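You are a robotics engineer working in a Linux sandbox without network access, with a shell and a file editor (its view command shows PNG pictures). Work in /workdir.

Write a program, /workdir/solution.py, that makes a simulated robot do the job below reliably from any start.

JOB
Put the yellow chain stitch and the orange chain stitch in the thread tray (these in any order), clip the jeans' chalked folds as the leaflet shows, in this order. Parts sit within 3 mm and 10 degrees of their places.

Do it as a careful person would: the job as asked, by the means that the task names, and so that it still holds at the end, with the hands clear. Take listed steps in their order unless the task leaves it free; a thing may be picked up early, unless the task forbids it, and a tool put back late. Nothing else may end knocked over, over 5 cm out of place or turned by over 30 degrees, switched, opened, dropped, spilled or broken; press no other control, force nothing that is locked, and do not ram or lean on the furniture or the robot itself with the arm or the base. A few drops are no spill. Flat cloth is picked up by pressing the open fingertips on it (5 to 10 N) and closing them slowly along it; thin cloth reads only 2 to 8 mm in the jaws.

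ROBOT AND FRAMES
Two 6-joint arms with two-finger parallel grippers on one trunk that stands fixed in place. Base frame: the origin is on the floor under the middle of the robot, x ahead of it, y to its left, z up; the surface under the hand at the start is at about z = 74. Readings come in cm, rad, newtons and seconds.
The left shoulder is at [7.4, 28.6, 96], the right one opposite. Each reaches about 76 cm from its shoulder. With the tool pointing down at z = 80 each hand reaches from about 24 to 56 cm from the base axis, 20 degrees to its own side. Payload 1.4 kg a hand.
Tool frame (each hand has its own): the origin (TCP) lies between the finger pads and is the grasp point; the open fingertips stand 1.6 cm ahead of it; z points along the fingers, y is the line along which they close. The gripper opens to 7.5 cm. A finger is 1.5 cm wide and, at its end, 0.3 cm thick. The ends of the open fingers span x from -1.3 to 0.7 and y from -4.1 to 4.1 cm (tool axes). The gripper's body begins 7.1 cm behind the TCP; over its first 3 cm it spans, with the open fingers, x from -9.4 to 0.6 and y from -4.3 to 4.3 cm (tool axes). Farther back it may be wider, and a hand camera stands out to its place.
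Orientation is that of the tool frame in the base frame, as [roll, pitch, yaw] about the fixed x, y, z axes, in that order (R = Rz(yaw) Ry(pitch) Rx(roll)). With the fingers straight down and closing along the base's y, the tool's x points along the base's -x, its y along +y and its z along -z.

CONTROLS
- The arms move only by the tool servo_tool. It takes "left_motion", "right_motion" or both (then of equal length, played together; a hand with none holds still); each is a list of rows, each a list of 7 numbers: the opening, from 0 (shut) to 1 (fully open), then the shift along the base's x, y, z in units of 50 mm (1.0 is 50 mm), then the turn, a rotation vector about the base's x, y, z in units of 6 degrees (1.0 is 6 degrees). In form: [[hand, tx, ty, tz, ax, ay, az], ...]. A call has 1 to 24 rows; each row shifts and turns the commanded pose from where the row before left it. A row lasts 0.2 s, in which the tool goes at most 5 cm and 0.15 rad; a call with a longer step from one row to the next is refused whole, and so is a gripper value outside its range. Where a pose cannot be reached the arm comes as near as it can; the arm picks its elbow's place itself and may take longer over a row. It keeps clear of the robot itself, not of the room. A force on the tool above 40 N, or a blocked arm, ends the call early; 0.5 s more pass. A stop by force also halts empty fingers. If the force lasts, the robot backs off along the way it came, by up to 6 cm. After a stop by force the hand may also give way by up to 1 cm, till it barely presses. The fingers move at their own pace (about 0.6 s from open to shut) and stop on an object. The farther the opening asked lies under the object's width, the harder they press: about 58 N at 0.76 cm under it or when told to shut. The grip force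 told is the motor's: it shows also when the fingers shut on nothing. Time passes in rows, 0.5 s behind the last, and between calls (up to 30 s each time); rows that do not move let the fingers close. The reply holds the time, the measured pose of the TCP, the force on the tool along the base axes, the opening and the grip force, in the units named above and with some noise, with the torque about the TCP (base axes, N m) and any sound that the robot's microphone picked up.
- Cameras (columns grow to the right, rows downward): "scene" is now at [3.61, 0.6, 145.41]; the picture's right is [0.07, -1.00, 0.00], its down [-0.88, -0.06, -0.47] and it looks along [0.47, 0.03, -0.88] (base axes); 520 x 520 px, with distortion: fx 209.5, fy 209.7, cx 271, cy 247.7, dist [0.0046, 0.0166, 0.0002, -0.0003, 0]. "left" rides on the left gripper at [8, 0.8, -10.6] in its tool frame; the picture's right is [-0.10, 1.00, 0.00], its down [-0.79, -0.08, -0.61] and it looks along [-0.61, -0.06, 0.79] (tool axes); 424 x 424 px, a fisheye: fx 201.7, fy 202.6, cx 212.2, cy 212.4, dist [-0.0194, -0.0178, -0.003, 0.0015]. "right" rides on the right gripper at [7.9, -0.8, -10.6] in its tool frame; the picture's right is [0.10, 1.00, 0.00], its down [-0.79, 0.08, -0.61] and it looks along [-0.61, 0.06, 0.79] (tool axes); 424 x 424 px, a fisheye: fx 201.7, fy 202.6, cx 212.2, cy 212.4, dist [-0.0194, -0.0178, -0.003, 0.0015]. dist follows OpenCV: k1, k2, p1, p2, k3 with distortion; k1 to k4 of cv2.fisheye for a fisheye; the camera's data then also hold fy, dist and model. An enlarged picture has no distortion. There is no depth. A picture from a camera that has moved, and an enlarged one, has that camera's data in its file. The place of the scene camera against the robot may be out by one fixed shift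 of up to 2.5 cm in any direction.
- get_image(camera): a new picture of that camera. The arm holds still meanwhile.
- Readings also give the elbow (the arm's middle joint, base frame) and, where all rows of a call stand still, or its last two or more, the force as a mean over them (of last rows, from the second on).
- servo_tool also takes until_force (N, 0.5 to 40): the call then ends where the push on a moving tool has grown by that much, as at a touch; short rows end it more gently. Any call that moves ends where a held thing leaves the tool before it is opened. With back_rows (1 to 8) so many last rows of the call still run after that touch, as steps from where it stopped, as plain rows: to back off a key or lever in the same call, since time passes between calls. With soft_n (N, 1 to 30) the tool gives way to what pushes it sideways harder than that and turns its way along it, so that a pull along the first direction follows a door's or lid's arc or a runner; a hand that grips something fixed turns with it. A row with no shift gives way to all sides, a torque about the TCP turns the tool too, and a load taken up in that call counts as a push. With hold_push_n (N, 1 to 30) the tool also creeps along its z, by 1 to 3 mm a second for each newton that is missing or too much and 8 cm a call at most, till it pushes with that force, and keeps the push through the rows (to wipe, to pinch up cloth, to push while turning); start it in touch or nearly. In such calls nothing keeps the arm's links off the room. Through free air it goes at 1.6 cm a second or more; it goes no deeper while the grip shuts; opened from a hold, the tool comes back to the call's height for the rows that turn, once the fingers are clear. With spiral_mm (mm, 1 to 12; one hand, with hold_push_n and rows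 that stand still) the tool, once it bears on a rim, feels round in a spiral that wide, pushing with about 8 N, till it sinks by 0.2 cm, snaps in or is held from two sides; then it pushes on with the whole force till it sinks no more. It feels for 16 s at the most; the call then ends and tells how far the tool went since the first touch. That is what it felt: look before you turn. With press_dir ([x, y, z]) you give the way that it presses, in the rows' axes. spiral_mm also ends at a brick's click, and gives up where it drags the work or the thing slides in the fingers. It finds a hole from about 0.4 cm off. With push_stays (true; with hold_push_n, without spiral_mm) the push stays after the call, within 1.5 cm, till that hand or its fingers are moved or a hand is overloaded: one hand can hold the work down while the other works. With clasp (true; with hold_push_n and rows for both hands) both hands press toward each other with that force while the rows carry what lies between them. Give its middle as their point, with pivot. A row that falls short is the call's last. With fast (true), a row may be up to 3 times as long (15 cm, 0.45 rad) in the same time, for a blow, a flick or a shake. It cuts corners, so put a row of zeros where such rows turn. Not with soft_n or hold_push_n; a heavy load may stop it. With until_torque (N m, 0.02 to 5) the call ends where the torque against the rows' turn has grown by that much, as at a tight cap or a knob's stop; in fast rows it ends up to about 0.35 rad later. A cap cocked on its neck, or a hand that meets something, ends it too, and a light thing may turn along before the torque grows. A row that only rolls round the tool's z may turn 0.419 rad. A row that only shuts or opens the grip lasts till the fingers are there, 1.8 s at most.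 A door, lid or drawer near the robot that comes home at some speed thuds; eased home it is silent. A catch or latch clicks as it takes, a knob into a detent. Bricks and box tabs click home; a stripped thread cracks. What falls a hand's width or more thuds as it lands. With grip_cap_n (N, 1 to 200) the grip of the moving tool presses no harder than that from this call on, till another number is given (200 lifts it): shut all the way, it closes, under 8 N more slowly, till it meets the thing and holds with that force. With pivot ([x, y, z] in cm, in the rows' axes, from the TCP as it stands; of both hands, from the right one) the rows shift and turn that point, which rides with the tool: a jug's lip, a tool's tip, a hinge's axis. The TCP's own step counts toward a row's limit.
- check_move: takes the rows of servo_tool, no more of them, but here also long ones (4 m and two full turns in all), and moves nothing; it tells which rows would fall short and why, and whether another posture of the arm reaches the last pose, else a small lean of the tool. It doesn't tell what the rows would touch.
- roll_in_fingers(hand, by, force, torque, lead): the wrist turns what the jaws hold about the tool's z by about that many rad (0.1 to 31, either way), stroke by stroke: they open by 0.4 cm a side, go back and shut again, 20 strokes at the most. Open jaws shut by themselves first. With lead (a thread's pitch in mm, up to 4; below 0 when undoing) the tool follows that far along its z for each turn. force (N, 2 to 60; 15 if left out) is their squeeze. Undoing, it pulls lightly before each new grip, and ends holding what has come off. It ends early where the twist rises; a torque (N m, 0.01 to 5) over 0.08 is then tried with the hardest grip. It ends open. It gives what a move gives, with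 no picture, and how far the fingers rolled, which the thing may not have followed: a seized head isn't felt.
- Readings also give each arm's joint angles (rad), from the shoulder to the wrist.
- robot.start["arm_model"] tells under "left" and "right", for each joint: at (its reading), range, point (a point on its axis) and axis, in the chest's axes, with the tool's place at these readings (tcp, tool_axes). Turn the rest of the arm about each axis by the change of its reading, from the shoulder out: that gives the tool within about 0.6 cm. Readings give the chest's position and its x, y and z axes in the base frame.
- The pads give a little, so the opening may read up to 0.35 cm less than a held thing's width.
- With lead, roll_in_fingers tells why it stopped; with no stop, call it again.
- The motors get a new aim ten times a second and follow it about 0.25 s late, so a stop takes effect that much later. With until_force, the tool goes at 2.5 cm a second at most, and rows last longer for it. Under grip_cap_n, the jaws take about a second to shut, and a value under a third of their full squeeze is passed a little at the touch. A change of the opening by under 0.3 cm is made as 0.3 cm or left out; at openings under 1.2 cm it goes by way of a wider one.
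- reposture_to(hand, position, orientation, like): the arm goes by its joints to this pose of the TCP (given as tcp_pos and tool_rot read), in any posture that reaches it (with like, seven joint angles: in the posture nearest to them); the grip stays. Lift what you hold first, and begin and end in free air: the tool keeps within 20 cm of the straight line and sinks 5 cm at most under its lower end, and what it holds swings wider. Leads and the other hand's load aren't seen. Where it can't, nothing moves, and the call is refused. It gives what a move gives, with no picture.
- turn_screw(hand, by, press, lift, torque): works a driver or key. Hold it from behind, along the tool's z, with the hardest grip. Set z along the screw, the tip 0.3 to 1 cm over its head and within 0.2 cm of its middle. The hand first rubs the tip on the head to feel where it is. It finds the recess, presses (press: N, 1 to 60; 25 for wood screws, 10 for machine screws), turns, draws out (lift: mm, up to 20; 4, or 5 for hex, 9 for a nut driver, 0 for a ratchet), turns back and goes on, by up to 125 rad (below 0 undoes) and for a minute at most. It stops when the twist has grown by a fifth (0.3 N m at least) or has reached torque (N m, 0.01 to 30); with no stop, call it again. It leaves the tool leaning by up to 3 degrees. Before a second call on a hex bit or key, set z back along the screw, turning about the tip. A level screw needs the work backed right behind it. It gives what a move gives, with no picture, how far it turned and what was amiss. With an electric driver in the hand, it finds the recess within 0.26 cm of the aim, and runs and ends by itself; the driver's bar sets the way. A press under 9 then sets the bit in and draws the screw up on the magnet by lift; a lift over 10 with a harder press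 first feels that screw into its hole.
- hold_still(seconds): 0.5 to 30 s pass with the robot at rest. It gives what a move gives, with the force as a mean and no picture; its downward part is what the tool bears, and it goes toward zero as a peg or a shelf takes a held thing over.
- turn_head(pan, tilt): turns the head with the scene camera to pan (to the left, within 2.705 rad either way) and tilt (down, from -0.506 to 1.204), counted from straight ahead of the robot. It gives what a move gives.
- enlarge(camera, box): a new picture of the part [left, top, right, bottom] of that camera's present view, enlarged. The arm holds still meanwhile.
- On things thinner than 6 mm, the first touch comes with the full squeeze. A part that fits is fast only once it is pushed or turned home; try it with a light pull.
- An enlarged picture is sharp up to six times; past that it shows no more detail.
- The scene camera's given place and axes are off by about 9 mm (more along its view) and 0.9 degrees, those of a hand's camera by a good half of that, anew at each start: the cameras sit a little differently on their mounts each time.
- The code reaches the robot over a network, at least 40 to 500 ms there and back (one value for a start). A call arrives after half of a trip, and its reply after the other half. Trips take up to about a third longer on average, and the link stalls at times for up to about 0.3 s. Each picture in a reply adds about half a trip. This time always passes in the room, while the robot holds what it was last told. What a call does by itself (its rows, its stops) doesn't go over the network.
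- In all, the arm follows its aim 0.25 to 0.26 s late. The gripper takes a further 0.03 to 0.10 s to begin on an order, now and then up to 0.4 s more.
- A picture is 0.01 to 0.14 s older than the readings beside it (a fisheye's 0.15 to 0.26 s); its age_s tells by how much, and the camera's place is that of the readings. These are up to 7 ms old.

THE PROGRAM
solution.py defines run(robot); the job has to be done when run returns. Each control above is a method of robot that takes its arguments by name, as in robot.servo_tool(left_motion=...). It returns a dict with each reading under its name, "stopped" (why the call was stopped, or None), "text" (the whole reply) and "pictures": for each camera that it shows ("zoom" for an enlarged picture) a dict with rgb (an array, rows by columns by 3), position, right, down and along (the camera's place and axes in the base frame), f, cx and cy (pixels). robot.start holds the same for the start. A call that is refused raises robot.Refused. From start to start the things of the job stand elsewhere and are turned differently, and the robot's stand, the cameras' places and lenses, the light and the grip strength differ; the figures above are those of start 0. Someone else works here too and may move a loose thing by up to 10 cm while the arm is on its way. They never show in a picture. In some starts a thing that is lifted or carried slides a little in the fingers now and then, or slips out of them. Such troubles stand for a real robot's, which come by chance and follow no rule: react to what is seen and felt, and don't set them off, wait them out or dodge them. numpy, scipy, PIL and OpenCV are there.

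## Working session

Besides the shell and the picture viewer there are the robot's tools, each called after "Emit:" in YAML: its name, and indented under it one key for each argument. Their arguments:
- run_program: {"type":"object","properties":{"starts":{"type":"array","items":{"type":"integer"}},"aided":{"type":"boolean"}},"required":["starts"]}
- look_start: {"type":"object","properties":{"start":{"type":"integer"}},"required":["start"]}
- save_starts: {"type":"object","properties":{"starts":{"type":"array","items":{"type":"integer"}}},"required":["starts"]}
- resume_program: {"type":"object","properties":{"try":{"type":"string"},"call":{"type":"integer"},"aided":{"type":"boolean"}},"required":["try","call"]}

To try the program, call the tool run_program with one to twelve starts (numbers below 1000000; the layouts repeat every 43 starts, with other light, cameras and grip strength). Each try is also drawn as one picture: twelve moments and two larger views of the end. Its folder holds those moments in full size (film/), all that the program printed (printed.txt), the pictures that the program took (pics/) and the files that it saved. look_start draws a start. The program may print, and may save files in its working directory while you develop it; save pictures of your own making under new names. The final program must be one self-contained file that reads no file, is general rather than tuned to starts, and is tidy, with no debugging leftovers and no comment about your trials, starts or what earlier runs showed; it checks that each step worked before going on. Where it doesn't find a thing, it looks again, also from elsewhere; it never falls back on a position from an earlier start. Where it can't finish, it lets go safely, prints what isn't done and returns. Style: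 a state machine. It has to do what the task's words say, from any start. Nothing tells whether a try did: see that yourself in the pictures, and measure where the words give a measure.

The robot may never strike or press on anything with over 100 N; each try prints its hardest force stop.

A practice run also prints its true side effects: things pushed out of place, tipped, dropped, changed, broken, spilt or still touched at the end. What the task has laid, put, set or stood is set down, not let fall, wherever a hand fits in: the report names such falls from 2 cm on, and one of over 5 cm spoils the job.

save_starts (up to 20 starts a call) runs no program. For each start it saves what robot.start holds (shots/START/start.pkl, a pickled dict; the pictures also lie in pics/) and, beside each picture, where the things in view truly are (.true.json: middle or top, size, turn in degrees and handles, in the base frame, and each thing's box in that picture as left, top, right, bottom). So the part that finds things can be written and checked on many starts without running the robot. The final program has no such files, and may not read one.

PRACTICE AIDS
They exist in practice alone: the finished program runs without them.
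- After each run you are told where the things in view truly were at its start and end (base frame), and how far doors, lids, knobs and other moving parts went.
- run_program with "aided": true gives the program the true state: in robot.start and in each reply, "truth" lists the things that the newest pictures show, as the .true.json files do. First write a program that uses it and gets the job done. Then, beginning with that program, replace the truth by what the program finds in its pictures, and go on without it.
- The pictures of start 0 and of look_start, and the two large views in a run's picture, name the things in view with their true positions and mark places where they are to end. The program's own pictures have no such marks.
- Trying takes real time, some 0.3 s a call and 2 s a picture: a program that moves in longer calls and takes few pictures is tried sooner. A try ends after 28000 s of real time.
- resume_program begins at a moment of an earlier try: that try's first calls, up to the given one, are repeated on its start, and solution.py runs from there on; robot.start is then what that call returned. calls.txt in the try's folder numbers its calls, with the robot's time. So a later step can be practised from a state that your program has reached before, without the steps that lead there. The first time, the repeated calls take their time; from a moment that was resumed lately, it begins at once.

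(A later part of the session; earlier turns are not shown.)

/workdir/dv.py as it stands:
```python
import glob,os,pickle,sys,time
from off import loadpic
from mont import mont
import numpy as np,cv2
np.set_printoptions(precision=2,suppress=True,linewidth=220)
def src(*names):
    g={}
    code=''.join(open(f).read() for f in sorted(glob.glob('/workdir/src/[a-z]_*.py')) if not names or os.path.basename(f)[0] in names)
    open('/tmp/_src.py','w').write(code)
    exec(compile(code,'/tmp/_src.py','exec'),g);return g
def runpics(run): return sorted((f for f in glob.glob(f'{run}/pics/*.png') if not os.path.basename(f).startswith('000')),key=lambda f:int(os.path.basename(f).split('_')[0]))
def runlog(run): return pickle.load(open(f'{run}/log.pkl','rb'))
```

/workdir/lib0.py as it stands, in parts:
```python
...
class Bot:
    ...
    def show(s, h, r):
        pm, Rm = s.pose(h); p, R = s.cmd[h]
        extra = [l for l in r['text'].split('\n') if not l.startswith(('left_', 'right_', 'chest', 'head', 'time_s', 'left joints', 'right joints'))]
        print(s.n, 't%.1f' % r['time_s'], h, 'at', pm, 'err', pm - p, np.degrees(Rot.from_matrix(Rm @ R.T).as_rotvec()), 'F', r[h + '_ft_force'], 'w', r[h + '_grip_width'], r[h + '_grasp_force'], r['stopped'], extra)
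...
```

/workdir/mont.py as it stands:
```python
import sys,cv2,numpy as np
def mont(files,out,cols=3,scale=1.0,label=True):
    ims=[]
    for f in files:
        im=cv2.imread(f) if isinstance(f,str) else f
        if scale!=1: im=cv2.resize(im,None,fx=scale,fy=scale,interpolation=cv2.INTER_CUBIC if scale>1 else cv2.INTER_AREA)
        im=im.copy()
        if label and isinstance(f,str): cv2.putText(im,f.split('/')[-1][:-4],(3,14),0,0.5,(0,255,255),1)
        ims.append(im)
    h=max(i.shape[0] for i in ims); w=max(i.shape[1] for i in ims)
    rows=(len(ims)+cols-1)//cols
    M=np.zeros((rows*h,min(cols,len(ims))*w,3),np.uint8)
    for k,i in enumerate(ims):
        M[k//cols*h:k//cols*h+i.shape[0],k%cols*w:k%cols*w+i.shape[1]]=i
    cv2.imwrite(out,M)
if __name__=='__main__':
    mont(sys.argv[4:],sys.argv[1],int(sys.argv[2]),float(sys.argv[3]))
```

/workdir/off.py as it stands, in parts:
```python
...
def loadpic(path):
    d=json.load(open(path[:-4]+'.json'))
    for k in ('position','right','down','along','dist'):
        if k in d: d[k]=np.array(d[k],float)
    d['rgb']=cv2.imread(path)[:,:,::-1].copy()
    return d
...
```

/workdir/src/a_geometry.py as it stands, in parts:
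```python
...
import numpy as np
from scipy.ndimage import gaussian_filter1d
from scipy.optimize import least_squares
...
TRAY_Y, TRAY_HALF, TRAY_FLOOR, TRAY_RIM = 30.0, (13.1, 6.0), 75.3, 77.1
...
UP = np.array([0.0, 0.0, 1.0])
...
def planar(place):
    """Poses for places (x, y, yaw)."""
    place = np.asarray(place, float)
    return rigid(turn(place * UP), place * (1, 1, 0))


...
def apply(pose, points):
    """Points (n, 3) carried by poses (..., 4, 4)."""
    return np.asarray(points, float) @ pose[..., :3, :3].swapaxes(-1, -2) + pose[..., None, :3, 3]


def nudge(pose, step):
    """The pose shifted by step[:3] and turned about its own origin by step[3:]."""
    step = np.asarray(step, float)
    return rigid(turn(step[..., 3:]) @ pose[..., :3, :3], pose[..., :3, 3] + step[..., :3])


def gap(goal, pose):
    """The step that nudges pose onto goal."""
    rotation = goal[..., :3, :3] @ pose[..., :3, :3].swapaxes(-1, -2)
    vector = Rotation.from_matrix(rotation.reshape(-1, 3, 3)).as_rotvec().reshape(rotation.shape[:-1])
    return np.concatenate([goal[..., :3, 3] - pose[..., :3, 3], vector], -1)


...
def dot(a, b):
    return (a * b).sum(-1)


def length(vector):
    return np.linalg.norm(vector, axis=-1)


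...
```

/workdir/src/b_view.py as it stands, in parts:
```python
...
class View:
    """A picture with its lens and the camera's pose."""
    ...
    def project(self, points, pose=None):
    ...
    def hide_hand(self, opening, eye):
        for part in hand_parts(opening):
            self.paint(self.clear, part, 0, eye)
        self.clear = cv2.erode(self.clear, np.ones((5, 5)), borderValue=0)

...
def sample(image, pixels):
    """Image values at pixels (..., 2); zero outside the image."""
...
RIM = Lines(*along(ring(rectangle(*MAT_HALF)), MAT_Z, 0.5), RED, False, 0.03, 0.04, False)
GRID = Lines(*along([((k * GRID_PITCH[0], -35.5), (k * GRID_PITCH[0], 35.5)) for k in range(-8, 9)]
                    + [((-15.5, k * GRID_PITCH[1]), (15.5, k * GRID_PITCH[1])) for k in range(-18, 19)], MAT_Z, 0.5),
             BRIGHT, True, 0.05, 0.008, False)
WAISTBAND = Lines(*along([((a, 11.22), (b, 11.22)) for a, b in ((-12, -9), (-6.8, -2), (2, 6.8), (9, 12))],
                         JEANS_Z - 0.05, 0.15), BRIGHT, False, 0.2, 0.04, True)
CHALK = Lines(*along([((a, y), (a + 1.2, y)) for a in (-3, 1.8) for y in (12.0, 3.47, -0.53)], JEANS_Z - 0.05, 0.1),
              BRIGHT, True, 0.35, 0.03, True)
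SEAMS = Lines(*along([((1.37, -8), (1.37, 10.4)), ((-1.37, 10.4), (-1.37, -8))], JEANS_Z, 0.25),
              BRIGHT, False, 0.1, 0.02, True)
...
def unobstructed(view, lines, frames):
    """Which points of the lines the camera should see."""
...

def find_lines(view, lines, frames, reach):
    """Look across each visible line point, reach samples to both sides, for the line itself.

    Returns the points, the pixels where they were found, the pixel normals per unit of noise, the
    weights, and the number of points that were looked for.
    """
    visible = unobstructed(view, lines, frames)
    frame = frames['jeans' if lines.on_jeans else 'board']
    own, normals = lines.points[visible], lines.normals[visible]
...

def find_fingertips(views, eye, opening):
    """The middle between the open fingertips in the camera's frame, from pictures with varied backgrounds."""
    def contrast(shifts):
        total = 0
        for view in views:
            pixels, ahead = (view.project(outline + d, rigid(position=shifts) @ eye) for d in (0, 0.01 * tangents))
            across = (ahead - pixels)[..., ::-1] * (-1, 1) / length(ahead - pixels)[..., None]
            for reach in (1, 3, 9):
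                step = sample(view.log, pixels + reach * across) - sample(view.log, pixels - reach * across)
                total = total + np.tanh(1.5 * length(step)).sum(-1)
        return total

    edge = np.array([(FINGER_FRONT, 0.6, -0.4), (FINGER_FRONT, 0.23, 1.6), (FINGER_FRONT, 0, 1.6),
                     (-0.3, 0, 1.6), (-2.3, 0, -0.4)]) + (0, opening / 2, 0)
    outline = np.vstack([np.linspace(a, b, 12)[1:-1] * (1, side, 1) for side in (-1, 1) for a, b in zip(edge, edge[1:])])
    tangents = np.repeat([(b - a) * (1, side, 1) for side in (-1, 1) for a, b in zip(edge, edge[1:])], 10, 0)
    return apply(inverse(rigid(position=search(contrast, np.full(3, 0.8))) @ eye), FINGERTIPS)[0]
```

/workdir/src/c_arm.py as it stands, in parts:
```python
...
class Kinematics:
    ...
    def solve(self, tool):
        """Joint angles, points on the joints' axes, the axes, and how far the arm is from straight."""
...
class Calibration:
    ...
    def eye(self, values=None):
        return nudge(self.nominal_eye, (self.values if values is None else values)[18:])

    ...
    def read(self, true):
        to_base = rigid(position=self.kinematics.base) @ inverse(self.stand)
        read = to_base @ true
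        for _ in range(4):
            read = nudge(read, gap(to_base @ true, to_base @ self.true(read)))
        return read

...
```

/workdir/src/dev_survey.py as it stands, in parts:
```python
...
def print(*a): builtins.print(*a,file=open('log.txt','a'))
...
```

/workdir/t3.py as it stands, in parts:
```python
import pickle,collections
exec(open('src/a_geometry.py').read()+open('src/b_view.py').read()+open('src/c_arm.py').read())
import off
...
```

Emit:
run_program:
  starts: [2,5,8,10,43]
  aided: true

```text
start 2: the program ran to its end; ended at 141 s after 79 calls; force stops 0; side effects: none; picture: runs/015_start2/film.png
truly, at the start (base frame, cm): tray top [45.5, 26.0, 75.3], turned 0.0 degrees; red fold clip middle [35.5, -29.0, 77.2], turned 0.0 degrees; red fold clip middle [40.5, -29.0, 77.2], turned 0.0 degrees; red fold clip middle [45.5, -29.0, 77.2], turned 0.0 degrees; red fold clip middle [50.5, -29.0, 77.2], turned 0.0 degrees; red fold clip middle [55.5, -29.0, 77.2], turned 0.0 degrees; green dart clip middle [34.4, -42.1, 75.8], turned -72.0 degrees; green dart clip middle [44.2, -50.4, 75.8], turned -91.0 degrees; green dart clip middle [40.1, -48.8, 75.8], turned 152.0 degrees; green dart clip middle [47.9, -42.9, 74.6], turned 176.0 degrees; jeans on the padded form middle [45.5, -5.5, 77.2], turned -90.0 degrees; unpicking board middle [45.5, -4.0, 75.0], turned -90.0 degrees; thread tray middle [45.5, 26.0, 76.0], turned 0.0 degrees
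truly, at the end (base frame, cm): yellow chain stitch middle [44.1, 1.1, 77.5]; tray top [45.5, 26.0, 75.3], turned 0.0 degrees; orange chain stitch middle [46.9, 1.1, 77.5]; red fold clip middle [35.5, -29.0, 77.2], turned 0.0 degrees; red fold clip middle [40.5, -29.0, 77.2], turned 0.0 degrees; red fold clip middle [45.5, -29.0, 77.2], turned 0.0 degrees; red fold clip middle [50.5, -29.0, 77.2], turned 0.0 degrees; red fold clip middle [55.5, -29.0, 77.2], turned 0.0 degrees; green dart clip middle [34.4, -42.1, 75.8], turned -72.0 degrees; green dart clip middle [44.2, -50.4, 75.8], turned -91.0 degrees; green dart clip middle [40.1, -48.8, 75.8], turned 152.0 degrees; green dart clip middle [47.9, -42.9, 74.6], turned 176.0 degrees; thread tray middle [45.5, 26.0, 76.0], turned 0.0 degrees; jeans on the padded form middle [45.5, -5.5, 77.2], turned -90.0 degrees; unpicking board middle [45.5, -4.0, 75.0], turned -90.0 degrees

start 5: the program ran to its end; ended at 131 s after 79 calls; force stops 0; side effects: none; picture: runs/015_start5/film.png
truly, at the start (base frame, cm): tray top [45.5, 21.0, 75.3], turned 0.0 degrees; red fold clip middle [35.5, -34.0, 77.2], turned 0.0 degrees; red fold clip middle [40.5, -34.0, 77.2], turned 0.0 degrees; red fold clip middle [45.5, -34.0, 77.2], turned 0.0 degrees; red fold clip middle [50.5, -34.0, 77.2], turned 0.0 degrees; red fold clip middle [55.5, -34.0, 77.2], turned 0.0 degrees; green dart clip middle [33.4, -43.8, 76.7], turned -9.0 degrees; green dart clip middle [57.6, -39.5, 76.7], turned -166.0 degrees; green dart clip middle [52.2, -44.5, 76.7], turned 118.0 degrees; green dart clip middle [52.2, -53.4, 75.8], turned 45.0 degrees; jeans on the padded form middle [45.5, -10.5, 77.2], turned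 -90.0 degrees; unpicking board middle [45.5, -9.0, 75.0], turned -90.0 degrees; thread tray middle [45.5, 21.0, 76.0], turned 0.0 degrees
truly, at the end (base frame, cm): yellow chain stitch middle [44.1, -3.9, 77.5]; tray top [45.5, 21.0, 75.3], turned 0.0 degrees; orange chain stitch middle [46.9, -3.9, 77.5]; red fold clip middle [35.5, -34.0, 77.2], turned 0.0 degrees; red fold clip middle [40.5, -34.0, 77.2], turned 0.0 degrees; red fold clip middle [45.5, -34.0, 77.2], turned 0.0 degrees; red fold clip middle [50.5, -34.0, 77.2], turned 0.0 degrees; red fold clip middle [55.5, -34.0, 77.2], turned 0.0 degrees; green dart clip middle [33.4, -43.8, 76.7], turned -9.0 degrees; green dart clip middle [57.6, -39.5, 76.7], turned -166.0 degrees; green dart clip middle [52.2, -44.5, 76.7], turned 118.0 degrees; green dart clip middle [52.2, -53.4, 75.8], turned 45.0 degrees; thread tray middle [45.5, 21.0, 76.0], turned 0.0 degrees; jeans on the padded form middle [45.5, -10.5, 77.2], turned -90.0 degrees; unpicking board middle [45.5, -9.0, 75.0], turned -90.0 degrees

start 8: the program ran to its end; ended at 132 s after 79 calls; force stops 0; side effects: none; picture: runs/015_start8/film.png
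truly, at the start (base frame, cm): yellow chain stitch middle [39.1, 11.1, 77.5]; tray top [40.5, 36.0, 75.3], turned 0.0 degrees; red fold clip middle [30.5, -19.0, 77.2], turned 0.0 degrees; red fold clip middle [35.5, -19.0, 77.2], turned 0.0 degrees; red fold clip middle [40.5, -19.0, 77.2], turned 0.0 degrees; red fold clip middle [45.5, -19.0, 77.2], turned 0.0 degrees; red fold clip middle [50.5, -19.0, 77.2], turned 0.0 degrees; green dart clip middle [46.8, -40.8, 75.8], turned -92.0 degrees; green dart clip middle [44.0, -32.1, 75.8], turned 94.0 degrees; green dart clip middle [53.3, -18.9, 76.7], turned 2.0 degrees; green dart clip middle [26.6, -28.2, 76.7], turned 96.0 degrees; jeans on the padded form middle [40.5, 4.5, 77.2], turned -90.0 degrees; unpicking board middle [40.5, 6.0, 75.0], turned -90.0 degrees; thread tray middle [40.5, 36.0, 76.0], turned 0.0 degrees
truly, at the end (base frame, cm): yellow chain stitch middle [39.1, 11.1, 77.5]; tray top [40.5, 36.0, 75.3], turned 0.0 degrees; orange chain stitch middle [41.9, 11.1, 77.5]; red fold clip middle [30.5, -19.0, 77.2], turned 0.0 degrees; red fold clip middle [35.5, -19.0, 77.2], turned 0.0 degrees; red fold clip middle [40.5, -19.0, 77.2], turned 0.0 degrees; red fold clip middle [45.5, -19.0, 77.2], turned 0.0 degrees; red fold clip middle [50.5, -19.0, 77.2], turned 0.0 degrees; green dart clip middle [46.8, -40.8, 75.8], turned -92.0 degrees; green dart clip middle [44.0, -32.1, 75.8], turned 94.0 degrees; green dart clip middle [53.3, -18.9, 76.7], turned 2.0 degrees; green dart clip middle [26.6, -28.2, 76.7], turned 96.0 degrees; thread tray middle [40.5, 36.0, 76.0], turned 0.0 degrees; jeans on the padded form middle [40.5, 4.5, 77.2], turned -90.0 degrees; unpicking board middle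 [40.5, 6.0, 75.0], turned -90.0 degrees

start 10: the program ran to its end; ended at 127 s after 79 calls; force stops 0; side effects: none; picture: runs/015_start10/film.png
truly, at the start (base frame, cm): tray top [45.5, 21.0, 75.3], turned 0.0 degrees; red fold clip middle [35.5, -34.0, 77.2], turned 0.0 degrees; red fold clip middle [40.5, -34.0, 77.2], turned 0.0 degrees; red fold clip middle [45.5, -34.0, 77.2], turned 0.0 degrees; red fold clip middle [50.5, -34.0, 77.2], turned 0.0 degrees; red fold clip middle [55.5, -34.0, 77.2], turned 0.0 degrees; green dart clip middle [37.5, -48.5, 74.6], turned 121.0 degrees; green dart clip middle [45.1, -51.7, 75.8], turned -6.0 degrees; green dart clip middle [56.4, -42.9, 76.7], turned -134.0 degrees; green dart clip middle [29.8, -40.3, 76.7], turned 145.0 degrees; jeans on the padded form middle [45.5, -10.5, 77.2], turned -90.0 degrees; unpicking board middle [45.5, -9.0, 75.0], turned -90.0 degrees; thread tray middle [45.5, 21.0, 76.0], turned 0.0 degrees
truly, at the end (base frame, cm): yellow chain stitch middle [44.1, -3.9, 77.5]; tray top [45.5, 21.0, 75.3], turned 0.0 degrees; orange chain stitch middle [46.9, -3.9, 77.5]; red fold clip middle [35.5, -34.0, 77.2], turned 0.0 degrees; red fold clip middle [40.5, -34.0, 77.2], turned 0.0 degrees; red fold clip middle [45.5, -34.0, 77.2], turned 0.0 degrees; red fold clip middle [50.5, -34.0, 77.2], turned 0.0 degrees; red fold clip middle [55.5, -34.0, 77.2], turned 0.0 degrees; green dart clip middle [37.5, -48.5, 74.6], turned 121.0 degrees; green dart clip middle [45.1, -51.7, 75.8], turned -6.0 degrees; green dart clip middle [56.4, -42.9, 76.7], turned -134.0 degrees; green dart clip middle [29.8, -40.3, 76.7], turned 145.0 degrees; jeans on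 the padded form middle [45.5, -10.5, 77.2], turned -90.0 degrees; unpicking board middle [45.5, -9.0, 75.0], turned -90.0 degrees; thread tray middle [45.5, 21.0, 76.0], turned 0.0 degrees

start 43: the program ran to its end; ended at 129 s after 77 calls; force stops 0; side effects: none; picture: runs/015_start43/film.png
truly, at the start (base frame, cm): yellow chain stitch middle [39.1, 11.1, 77.5]; tray top [40.5, 36.0, 75.3], turned 0.0 degrees; red fold clip middle [30.5, -19.0, 77.2], turned 0.0 degrees; red fold clip middle [35.5, -19.0, 77.2], turned 0.0 degrees; red fold clip middle [40.5, -19.0, 77.2], turned 0.0 degrees; red fold clip middle [45.5, -19.0, 77.2], turned 0.0 degrees; red fold clip middle [50.5, -19.0, 77.2], turned 0.0 degrees; green dart clip middle [36.1, -32.9, 74.6], turned 22.0 degrees; green dart clip middle [27.4, -29.3, 76.7], turned 57.0 degrees; green dart clip middle [37.9, -23.7, 76.7], turned -175.0 degrees; green dart clip middle [39.3, -34.8, 75.8], turned -157.0 degrees; jeans on the padded form middle [40.5, 4.5, 77.2], turned -90.0 degrees; unpicking board middle [40.5, 6.0, 75.0], turned -90.0 degrees; thread tray middle [40.5, 36.0, 76.0], turned 0.0 degrees
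truly, at the end (base frame, cm): yellow chain stitch middle [39.1, 11.1, 77.5]; tray top [40.5, 36.0, 75.3], turned 0.0 degrees; orange chain stitch middle [41.9, 11.1, 77.5]; red fold clip middle [30.5, -19.0, 77.2], turned 0.0 degrees; red fold clip middle [35.5, -19.0, 77.2], turned 0.0 degrees; red fold clip middle [40.5, -19.0, 77.2], turned 0.0 degrees; red fold clip middle [45.5, -19.0, 77.2], turned 0.0 degrees; red fold clip middle [50.5, -19.0, 77.2], turned 0.0 degrees; green dart clip middle [36.1, -32.9, 74.6], turned 22.0 degrees; green dart clip middle [27.4, -29.3, 76.7], turned 57.0 degrees; green dart clip middle [37.9, -23.7, 76.7], turned -175.0 degrees; green dart clip middle [39.3, -34.8, 75.8], turned -157.0 degrees; thread tray middle [40.5, 36.0, 76.0], turned 0.0 degrees; jeans on the padded form middle [40.5, 4.5, 77.2], turned -90.0 degrees; unpicking board middle [40.5, 6.0, 75.0], turned -90.0 degrees
```

```bash
cd /workdir; for r in runs/015*; do echo $r; grep -c False $r/log.txt; grep -E "board|^jeans|^tray|tips|False|!!" $r/log.txt | cut -c1-150 | awk '!(/tips/ && (n++%2==0))'; done; cat > t5.py <<'EOF'
from dv import *
ims=[]
for run in sorted(glob.glob('runs/01[45]*')):
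    P=runpics(run)
    for e in [e for e in runlog(run) if e['tag']=='clip'][2:]:
        ims.append(cv2.imread(P[e['n'][1]])[92:332,92:332])
mont(ims,'m1.png',8,.85)
EOF
python3 t5.py
```

```text
runs/015_start10
4
board [46.5  -9.61 -0.01] 0.5472870765373721 [[45.5, -9.0, 75.0]] True [ 1.3  -0.52 -3.26  0.   -0.31 -0.09]
jeans (array([-0.41,  0.03, -0.  ]), np.float64(0.8893395139459979))
tray (array([ 0.3 , -0.7 , -0.01]), np.float64(0.6167227851019965))
   tips [-0.08 -1.3  13.59] [-0.13 -1.57 14.15] 7.5
19 left tour q0.00 pred [-0.52  0.19 -0.63 -1.17 -0.89 -1.07] rest [ 0.06 -0.12 -0.22  0.39 -0.16  0.3 ] jeans [ 0.   -0.02  0.01] False
22 left tour q0.00 pred [-0.09  0.21 -0.16 -0.4   0.24  0.08] rest [ 0.06 -0.12 -0.22  0.39 -0.16  0.3 ] jeans [ 0.   -0.01  0.01] False
25 left tour q0.00 pred [-0.08 -0.03 -0.4   0.11 -0.48 -0.93] rest [ 0.06 -0.12 -0.22  0.39 -0.16  0.3 ] jeans [0. 0. 0.] False
28 left thread q0.00 pred [-0.13 -0.06 -0.62  0.09 -0.43 -0.84] rest [ 0.06 -0.12 -0.22  0.39 -0.16  0.3 ] jeans [-0.   -0.01  0.01] False
   tips [-0.07 -1.78 13.99] [ 0.04 -1.83 14.23] 7.5
runs/015_start2
1
board [46.33 -5.01 -0.01] 0.5119522421913073 [[45.5, -4.0, 75.0]] True [ 1.79  0.07 -2.8  -0.17  0.2  -0.16]
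jeans (array([-0.33, -0.17, -0.01]), np.float64(0.8883256521838451))
tray (array([ 0.34, -0.72, -0.  ]), np.float64(0.6092420789930556))
   tips [ 0.05 -0.98 14.27] [-0.13 -1.68 14.07] 7.5
   tips [ 0.41 -1.31 14.43] [ 0.08 -1.76 14.29] 7.5
55 right clip q0.00 pred [-0.01 -0.03  0.28 -0.04 -0.07  0.1 ] rest [-0.02  0.01  0.15  0.05 -0.46  0.02] jeans [-0.   -0.01  0.01] False
runs/015_start43
1
board [39.92  6.49 -0.  ] 0.6301990531341374 [[40.5, 6.0, 75.0]] True [ 0.3   0.34 -2.68 -0.01 -0.7   0.03]
jeans (array([-0.4 , -0.23, -0.  ]), np.float64(0.8880326120476973))
tray (array([ 0.31, -0.7 ,  0.  ]), np.float64(0.6024140252007378))
   tips [-0.49 -1.47 14.51] [-0.05 -1.7  14.05] 7.49
   tips [-0.   -1.4  13.54] [ 0.07 -1.77 14.33] 7.49
46 right tour q0.00 pred [-0.16  0.01  0.01  0.05  0.    0.12] rest [ 0.03 -0.07  0.05 -0.1  -0.02  0.01] jeans [ 0.   -0.02  0.  ] False
runs/015_start5
0
board [ 47.86 -10.39  -0.  ] 0.5245574296798855 [[45.5, -9.0, 75.0]] True [ 2.37 -1.3  -2.01  0.55  0.81  0.1 ]
jeans (array([-0.42,  0.13, -0.  ]), np.float64(0.8960756893046418))
tray (array([ 0.24, -0.77, -0.  ]), np.float64(0.6355538262261284))
   tips [ 0.53 -1.22 12.98] [-0.1  -1.66 14.06] 7.51
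   tips [-0.48 -0.94 15.06] [ 0.1  -1.71 14.28] 7.51
runs/015_start8
1
board [39.25  5.48 -0.02] 0.6888080916674281 [[40.5, 6.0, 75.0]] True [-1.36 -0.   -0.94  0.08 -0.99 -0.2 ]
jeans (array([-0.35, -0.18, -0.01]), np.float64(0.888179578279194))
tray (array([ 0.36, -0.71,  0.  ]), np.float64(0.626285637749566))
   tips [ 0.2  -2.09 13.73] [-0.02 -1.66 14.12] 7.5
   tips [-0.02 -1.41 14.06] [ 0.03 -1.71 14.25] 7.5
54 right clip q0.00 pred [ 0.18 -0.2  -0.16 -0.55 -0.34  0.18] rest [ 0.12 -0.14 -0.08 -0.18  0.19  0.1 ] jeans [ 0.   -0.02  0.01] False
```

View /workdir/m1.png

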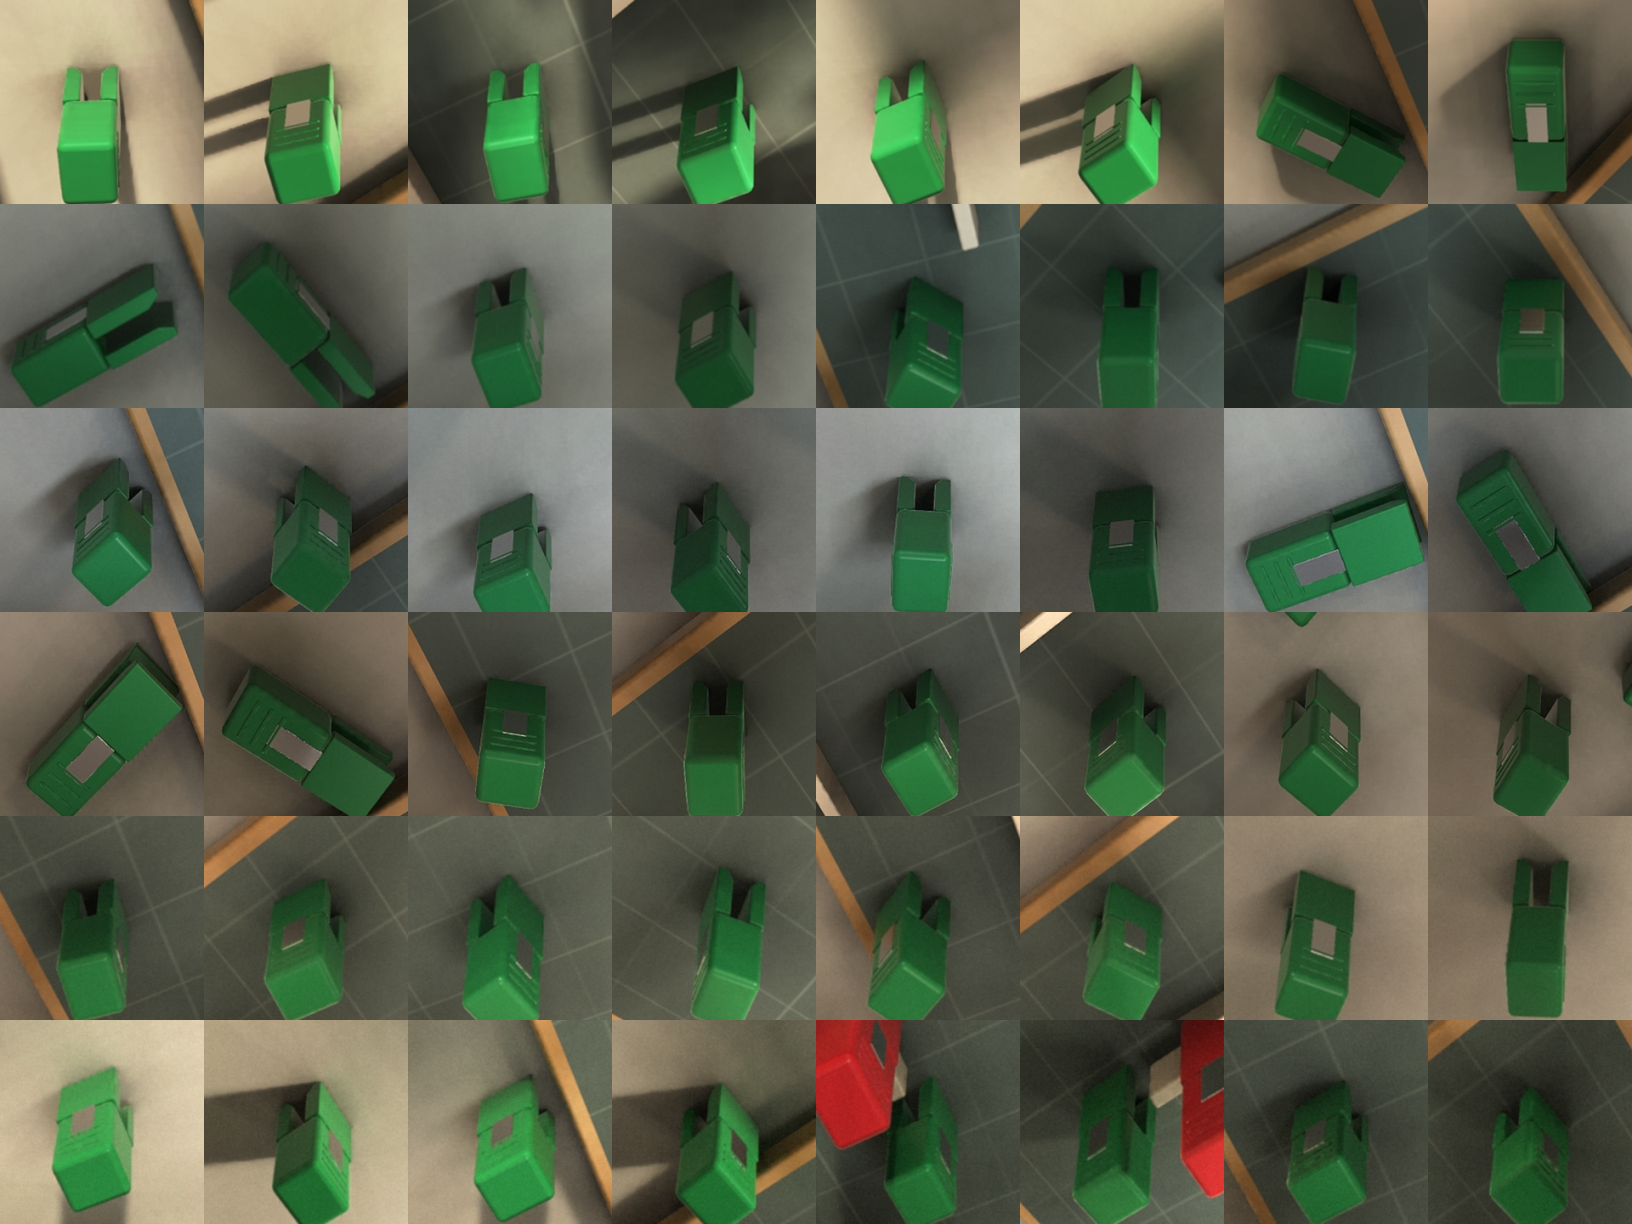

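```bash
cd /workdir; cat > t6.py <<'EOF'
from dv import *
globals().update(src())
ims=[]
frames={'board':np.eye(4),'jeans':np.eye(4),'tray':planar((0,TRAY_Y,0))}
def overlay(v,k=1.):
    im=np.clip(v.rgb[...,::-1]*(110/np.median(v.rgb))**.8,0,255).astype(np.uint8).copy()
    im[v.clear<.5]//=2
    for L,c in((RIM,(0,0,255)),(GRID,(0,255,255)),(WAISTBAND,(255,0,255)),(CHALK,(0,255,0)),(SEAMS,(255,255,0))):
        own,px,n,w,cnt=find_lines(v,L,frames,4)
        for p in v.project(L.points[unobstructed(v,L,frames)]): cv2.circle(im,(int(p[0]+.5),int(p[1]+.5)),0,(255,255,255))
        for p in px: cv2.circle(im,(int(p[0]+.5),int(p[1]+.5)),1,c)
    return im
if __name__=='__main__':
  for run in sorted(glob.glob('runs/01[45]*')):
    P=runpics(run)
    for i,e in enumerate(runlog(run)):
        if e.get('good') is False or (run.endswith('10') and i in(1,2)):
            for n in e['n']:
                v=View(loadpic(P[n]),e['pose']);v.hide_hand(e['w'],e['eye']);ims.append(overlay(v))
  mont(ims[:16],'m1.png',4,1)
EOF
python3 t6.py; head -8 runs/015_start10/log.txt
```

```text
board [46.5  -9.61 -0.01] 0.5472870765373721 [[45.5, -9.0, 75.0]] True [ 1.3  -0.52 -3.26  0.   -0.31 -0.09]
jeans (array([-0.41,  0.03, -0.  ]), np.float64(0.8893395139459979))
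tray (array([ 0.3 , -0.7 , -0.01]), np.float64(0.6167227851019965))
10 left tour q0.57 pred [ 1.2  -1.    0.73 -0.18 -1.08 -0.67] rest [ 0.01 -0.    0.01  0.01  0.02  0.  ] jeans [0. 0. 0.] True
   tips [-0.07 -1.3  13.58] [-0.13 -1.57 14.15] 7.5
14 left tour q0.75 pred [-0.08 -0.63 -0.56  0.77 -0.98  0.51] rest [ 0.06 -0.12 -0.22  0.39 -0.16  0.3 ] jeans [0. 0. 0.] True
   tips [-0.08 -1.3  13.59] [-0.13 -1.57 14.15] 7.5
19 left tour q0.00 pred [-0.52  0.19 -0.63 -1.17 -0.89 -1.07] rest [ 0.06 -0.12 -0.22  0.39 -0.16  0.3 ] jeans [ 0.   -0.02  0.01] False
```

View /workdir/m1.png

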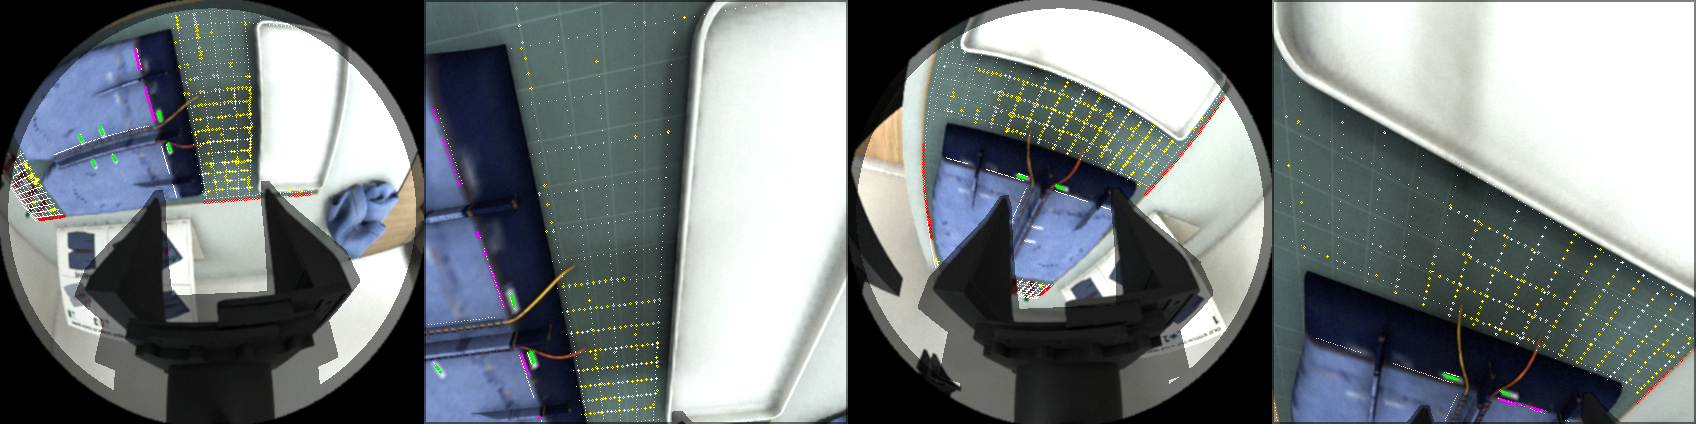

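```bash
cd /workdir; python3 - <<'EOF'
s=open('src/b_view.py').read()
i=s.index('def find_lines');j=s.index('def find_fingertips')
s=s[:i]+'''Sighting = namedtuple('Sighting', 'view lines points pixels normals scale weights')


def find_lines(view, lines, frames, reach):
    """Look across each visible line point, reach cm to both sides, for the line itself."""
    visible = unobstructed(view, lines, frames)
    frame = frames['jeans' if lines.on_jeans else 'board']
    own, normals = lines.points[visible], lines.normals[visible]
    pixels = view.project(apply(frame, own))
    tangent = view.project(apply(frame, own + 0.01 * np.cross(UP, normals))) - pixels
    tangent /= length(tangent)[:, None] + 1e-12
    across = tangent[:, ::-1] * (-1, 1)
    scale = dot(view.project(apply(frame, own + 0.01 * normals)) - pixels, across) * 100
    across *= (np.sign(scale) * np.maximum(0.5, np.abs(scale) * lines.width / 3))[:, None]
    scale = np.abs(scale)
    samples = np.maximum(3, reach * scale / length(across))
    offsets = np.arange(-int(samples.max(initial=3)) - 8, int(samples.max(initial=3)) + 9)
    tracks = pixels[:, None] + offsets[:, None] * across[:, None]
    colours = sum(sample(view.rgb, tracks + k * tangent[:, None]) for k in (-2, -1, 0, 1, 2)) / 5 + 8
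    profile = np.log(colours @ lines.colour)
    if lines.is_ridge:
        response = gaussian_filter1d(profile, 1.5, 1) - gaussian_filter1d(profile, 5, 1)
    else:
        response = gaussian_filter1d(profile, 2, 1, order=1)
    usable = minimum_filter1d(sample(view.clear, tracks), 9, 1) > 0.99
    if lines is GRID and len(own):
        tint = colours / colours.mean(2, keepdims=True)
        usable &= maximum_filter1d(length(tint - np.median(tint[:, len(offsets) // 2], 0)), 13, 1) < 0.2
        usable &= maximum_filter1d(profile, 17, 1) - minimum_filter1d(profile, 17, 1) < 0.5
    peak = (response * (usable & (np.abs(offsets) <= samples[:, None])))[:, 1:-1].argmax(1) + 1
    rows = np.arange(len(own))
    before, top, after = (response[rows, peak + k] for k in (-1, 0, 1))
    found = (top > lines.contrast) & (top >= before) & (top >= after) & usable[rows, peak] & (peak > 1)
    found &= scale > (1.5 / lines.width if lines.on_jeans else 2)
    shift = offsets[peak] + 0.5 * (before - after) / np.minimum(before - 2 * top + after, -1e-9)
    return Sighting(view, lines, own[found], (pixels + shift[:, None] * across)[found],
                    (across / dot(across, across)[:, None])[found], (scale / length(across))[found],
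                    np.minimum(top / (3 * lines.contrast), 1)[found])


Fix = namedtuple('Fix', 'pose jeans information quality')


def fit_lines(views, prior, frames, jeans_spread):
    """Refine the common camera pose of the views, and the jeans' place, on the lines they show.

    prior and jeans_spread are the standard deviations of the present pose and of the jeans' x, y and yaw.
    The quality is the share of the lines found that end up where they belong.
    """
    def sight(reach):
        present = dict(frames, jeans=frames['jeans'] @ planar(step[6:]))
        return [find_lines(view, lines, present, reach) for view in views for lines in (RIM, GRID, WAISTBAND, CHALK, SEAMS)]

    def misfit(sighting, step):
        points = apply(frames['jeans'] @ planar(step[6:]), sighting.points) if sighting.lines.on_jeans else sighting.points
        return dot(sighting.view.project(points, nudge(start, step[:6])) - sighting.pixels, sighting.normals)

    start, step = views[0].pose, np.zeros(9)
    stiffness = np.diag(np.r_[prior, jeans_spread] ** -2.0)
    for reach, tolerance in ((0.9, 0.3), (0.9, 0.15), (0.6, 0.06), (0.15, 0.0)):
        sightings = sight(reach)
        weights = np.concatenate([s.weights for s in sightings]) / 8
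        noise = np.maximum(1.2, tolerance * np.concatenate([s.scale for s in sightings]))
        errors, *nearby = (np.concatenate([misfit(s, step + e) for s in sightings]) for e in 1e-4 * np.eye(10, 9, -1))
        slopes = (np.array(nearby) - errors).T * 1e4
        for _ in range(8):
            weighted = slopes.T * weights / (noise * (1 + (errors / noise) ** 2)) ** 2
            information = weighted @ slopes
            change = -np.linalg.solve(information + stiffness, weighted @ errors + stiffness @ step)
            step, errors = step + change, errors + slopes @ change
        for view in views:
            view.pose = nudge(start, step[:6])

    tally = np.zeros((2, 2))
    for s in sight(0.9):
        hits = np.abs(misfit(s, step)) < np.maximum(2, 0.08 * s.scale)
        tally[int(s.lines is GRID)] += s.weights @ hits, s.weights.sum()
    quality = min(*(tally[:, 0] + 5) / (tally[:, 1] + 5), tally[:, 0].sum() / 60)
    camera_only = information[:6, :6] - information[:6, 6:] @ np.linalg.solve(
        (information + stiffness)[6:, 6:], information[6:, :6])
    return Fix(views[0].pose, frames['jeans'] @ planar(step[6:]), camera_only, quality)


'''+s[j:]
open('src/b_view.py','w').write(s)
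s=open('src/a_geometry.py').read()
s=s.replace("from scipy.ndimage import gaussian_filter1d","from scipy.ndimage import gaussian_filter1d, maximum_filter1d, minimum_filter1d")
open('src/a_geometry.py','w').write(s)
EOF
cat > t7.py <<'EOF'
from dv import *
globals().update(src())
DEG=np.r_[1,1,1,[57.3]*3]
frames={'board':np.eye(4),'jeans':np.eye(4),'tray':planar((0,TRAY_Y,0))}
for run in sorted(glob.glob('runs/01[45]*')):
    P=runpics(run);LOG=runlog(run);out=[];t=time.time()
    for i,e in enumerate(LOG):
        V=[View(loadpic(P[n]),e['pose']) for n in e['n']]
        if 'w' in e:
            for v in V: v.hide_hand(e['w'],e['eye'])
        f=fit_lines(V,np.repeat([1,.03],3),frames,[.03,.03,.001]);g=gap(f.pose,e['pose'])
        e['pose']=f.pose;e['q']=f.quality
        out.append('%d:%.2f%s'%(i,f.quality,'(%.2f)'%length(g[:3]) if length(g[:3])>.08 else ''))
    print(run,'%.2f'%((time.time()-t)/len(LOG)),' '.join(out))
    pickle.dump(LOG,open(run+'/log2.pkl','wb'))
EOF
python3 t7.py
```

```text
runs/014_start1 0.18 0:0.88 1:0.93 2:0.97 3:0.95 4:0.93 5:0.93 6:0.97 7:0.85 8:0.87 9:0.86 10:0.92 11:0.85 12:0.88 13:0.85 14:0.89 15:0.84(0.16) 16:0.88 17:0.84(0.09) 18:0.87 19:0.86(0.22) 20:0.90(0.23) 21:0.82(0.13)
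runs/015_start10 0.18 0:0.90 1:0.88(1.57) 2:0.94(1.10) 3:0.95(0.30) 4:0.90(1.07) 5:0.89(0.61) 6:0.93(0.63) 7:0.87 8:0.86 9:0.88 10:0.88 11:0.77 12:0.93 13:0.89(0.08) 14:0.86 15:0.81 16:0.87(0.14) 17:0.84(0.23) 18:0.81(0.18) 19:0.85(0.13) 20:0.92(0.11) 21:0.88(0.08)
runs/015_start2 0.18 0:0.92 1:0.84 2:0.92 3:0.91 4:0.91 5:0.80 6:0.90 7:0.90 8:0.88(0.79) 9:0.91 10:0.92 11:0.88(0.30) 12:0.78(0.38) 13:0.77(1.89) 14:0.88 15:0.89(0.12) 16:0.91(0.20) 17:0.86(0.26) 18:0.90(0.10) 19:0.85(0.20) 20:0.90(0.15) 21:0.84(0.15)
runs/015_start43 0.19 0:0.90(0.13) 1:0.92 2:0.97 3:0.93 4:0.93 5:0.94 6:0.96 7:0.89 8:0.87(0.49) 9:0.89 10:0.88 11:0.93(1.68) 12:0.93 13:0.90 14:0.86 15:0.88(0.09) 16:0.88(0.12) 17:0.85 18:0.89 19:0.85 20:0.86 21:0.86(0.13)
runs/015_start5 0.18 0:0.86 1:0.70 2:0.81(0.09) 3:0.76 4:0.79 5:0.70 6:0.80 7:0.80 8:0.78 9:0.80 10:0.83 11:0.69(0.11) 12:0.82(0.09) 13:0.84 14:0.83(0.09) 15:0.78 16:0.71(0.17) 17:0.77(0.08) 18:0.89(0.10) 19:0.75(0.14) 20:0.84(0.17) 21:0.71(0.17)
runs/015_start8 0.19 0:0.92(0.14) 1:0.90 2:0.96 3:0.94 4:0.94 5:0.88 6:0.94 7:0.73 8:0.52(0.15) 9:0.68 10:0.73 11:0.73(0.28) 12:0.67(0.69) 13:0.61(0.66) 14:0.78(0.17) 15:0.62(0.23) 16:0.79(0.13) 17:0.66(0.15) 18:0.77(0.10) 19:0.69(0.18) 20:0.70(0.12) 21:0.61(0.12)
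```

```bash
cd /workdir; cat > t6.py <<'EOF'
from dv import *
globals().update(src())
frames={'board':np.eye(4),'jeans':np.eye(4),'tray':planar((0,TRAY_Y,0))}
def overlay(v,reach=.9):
    im=np.clip(v.rgb[...,::-1]*(110/np.median(v.rgb))**.8,0,255).astype(np.uint8).copy()
    im[v.clear<.5]//=2
    for L in(RIM,GRID,WAISTBAND,CHALK,SEAMS):
        s=find_lines(v,L,frames,reach)
        for p in v.project(L.points[unobstructed(v,L,frames)]): cv2.circle(im,(int(p[0]+.5),int(p[1]+.5)),0,(255,255,255))
        e=np.abs(dot(v.project(s.points)-s.pixels,s.normals))<np.maximum(2,.08*s.scale)
        for p,h in zip(s.pixels,e): cv2.circle(im,(int(p[0]+.5),int(p[1]+.5)),1,(0,255,0) if h else (0,0,255))
    return im
if __name__=='__main__':
  ims=[]
  for a in sys.argv[1:]:
    run,i=a.split(':');run='runs/'+run;P=runpics(run);e=pickle.load(open(run+'/log2.pkl','rb'))[int(i)]
    for n in e['n']:
        v=View(loadpic(P[n]),e['pose']);v.hide_hand(e['w'],e['eye']);ims.append(overlay(v))
  mont(ims[:16],'m1.png',4,1)
EOF
python3 t6.py 015_start2:8 015_start2:13 015_start43:11 015_start8:8 015_start8:12 015_start10:1
```

```text
(no output)
```

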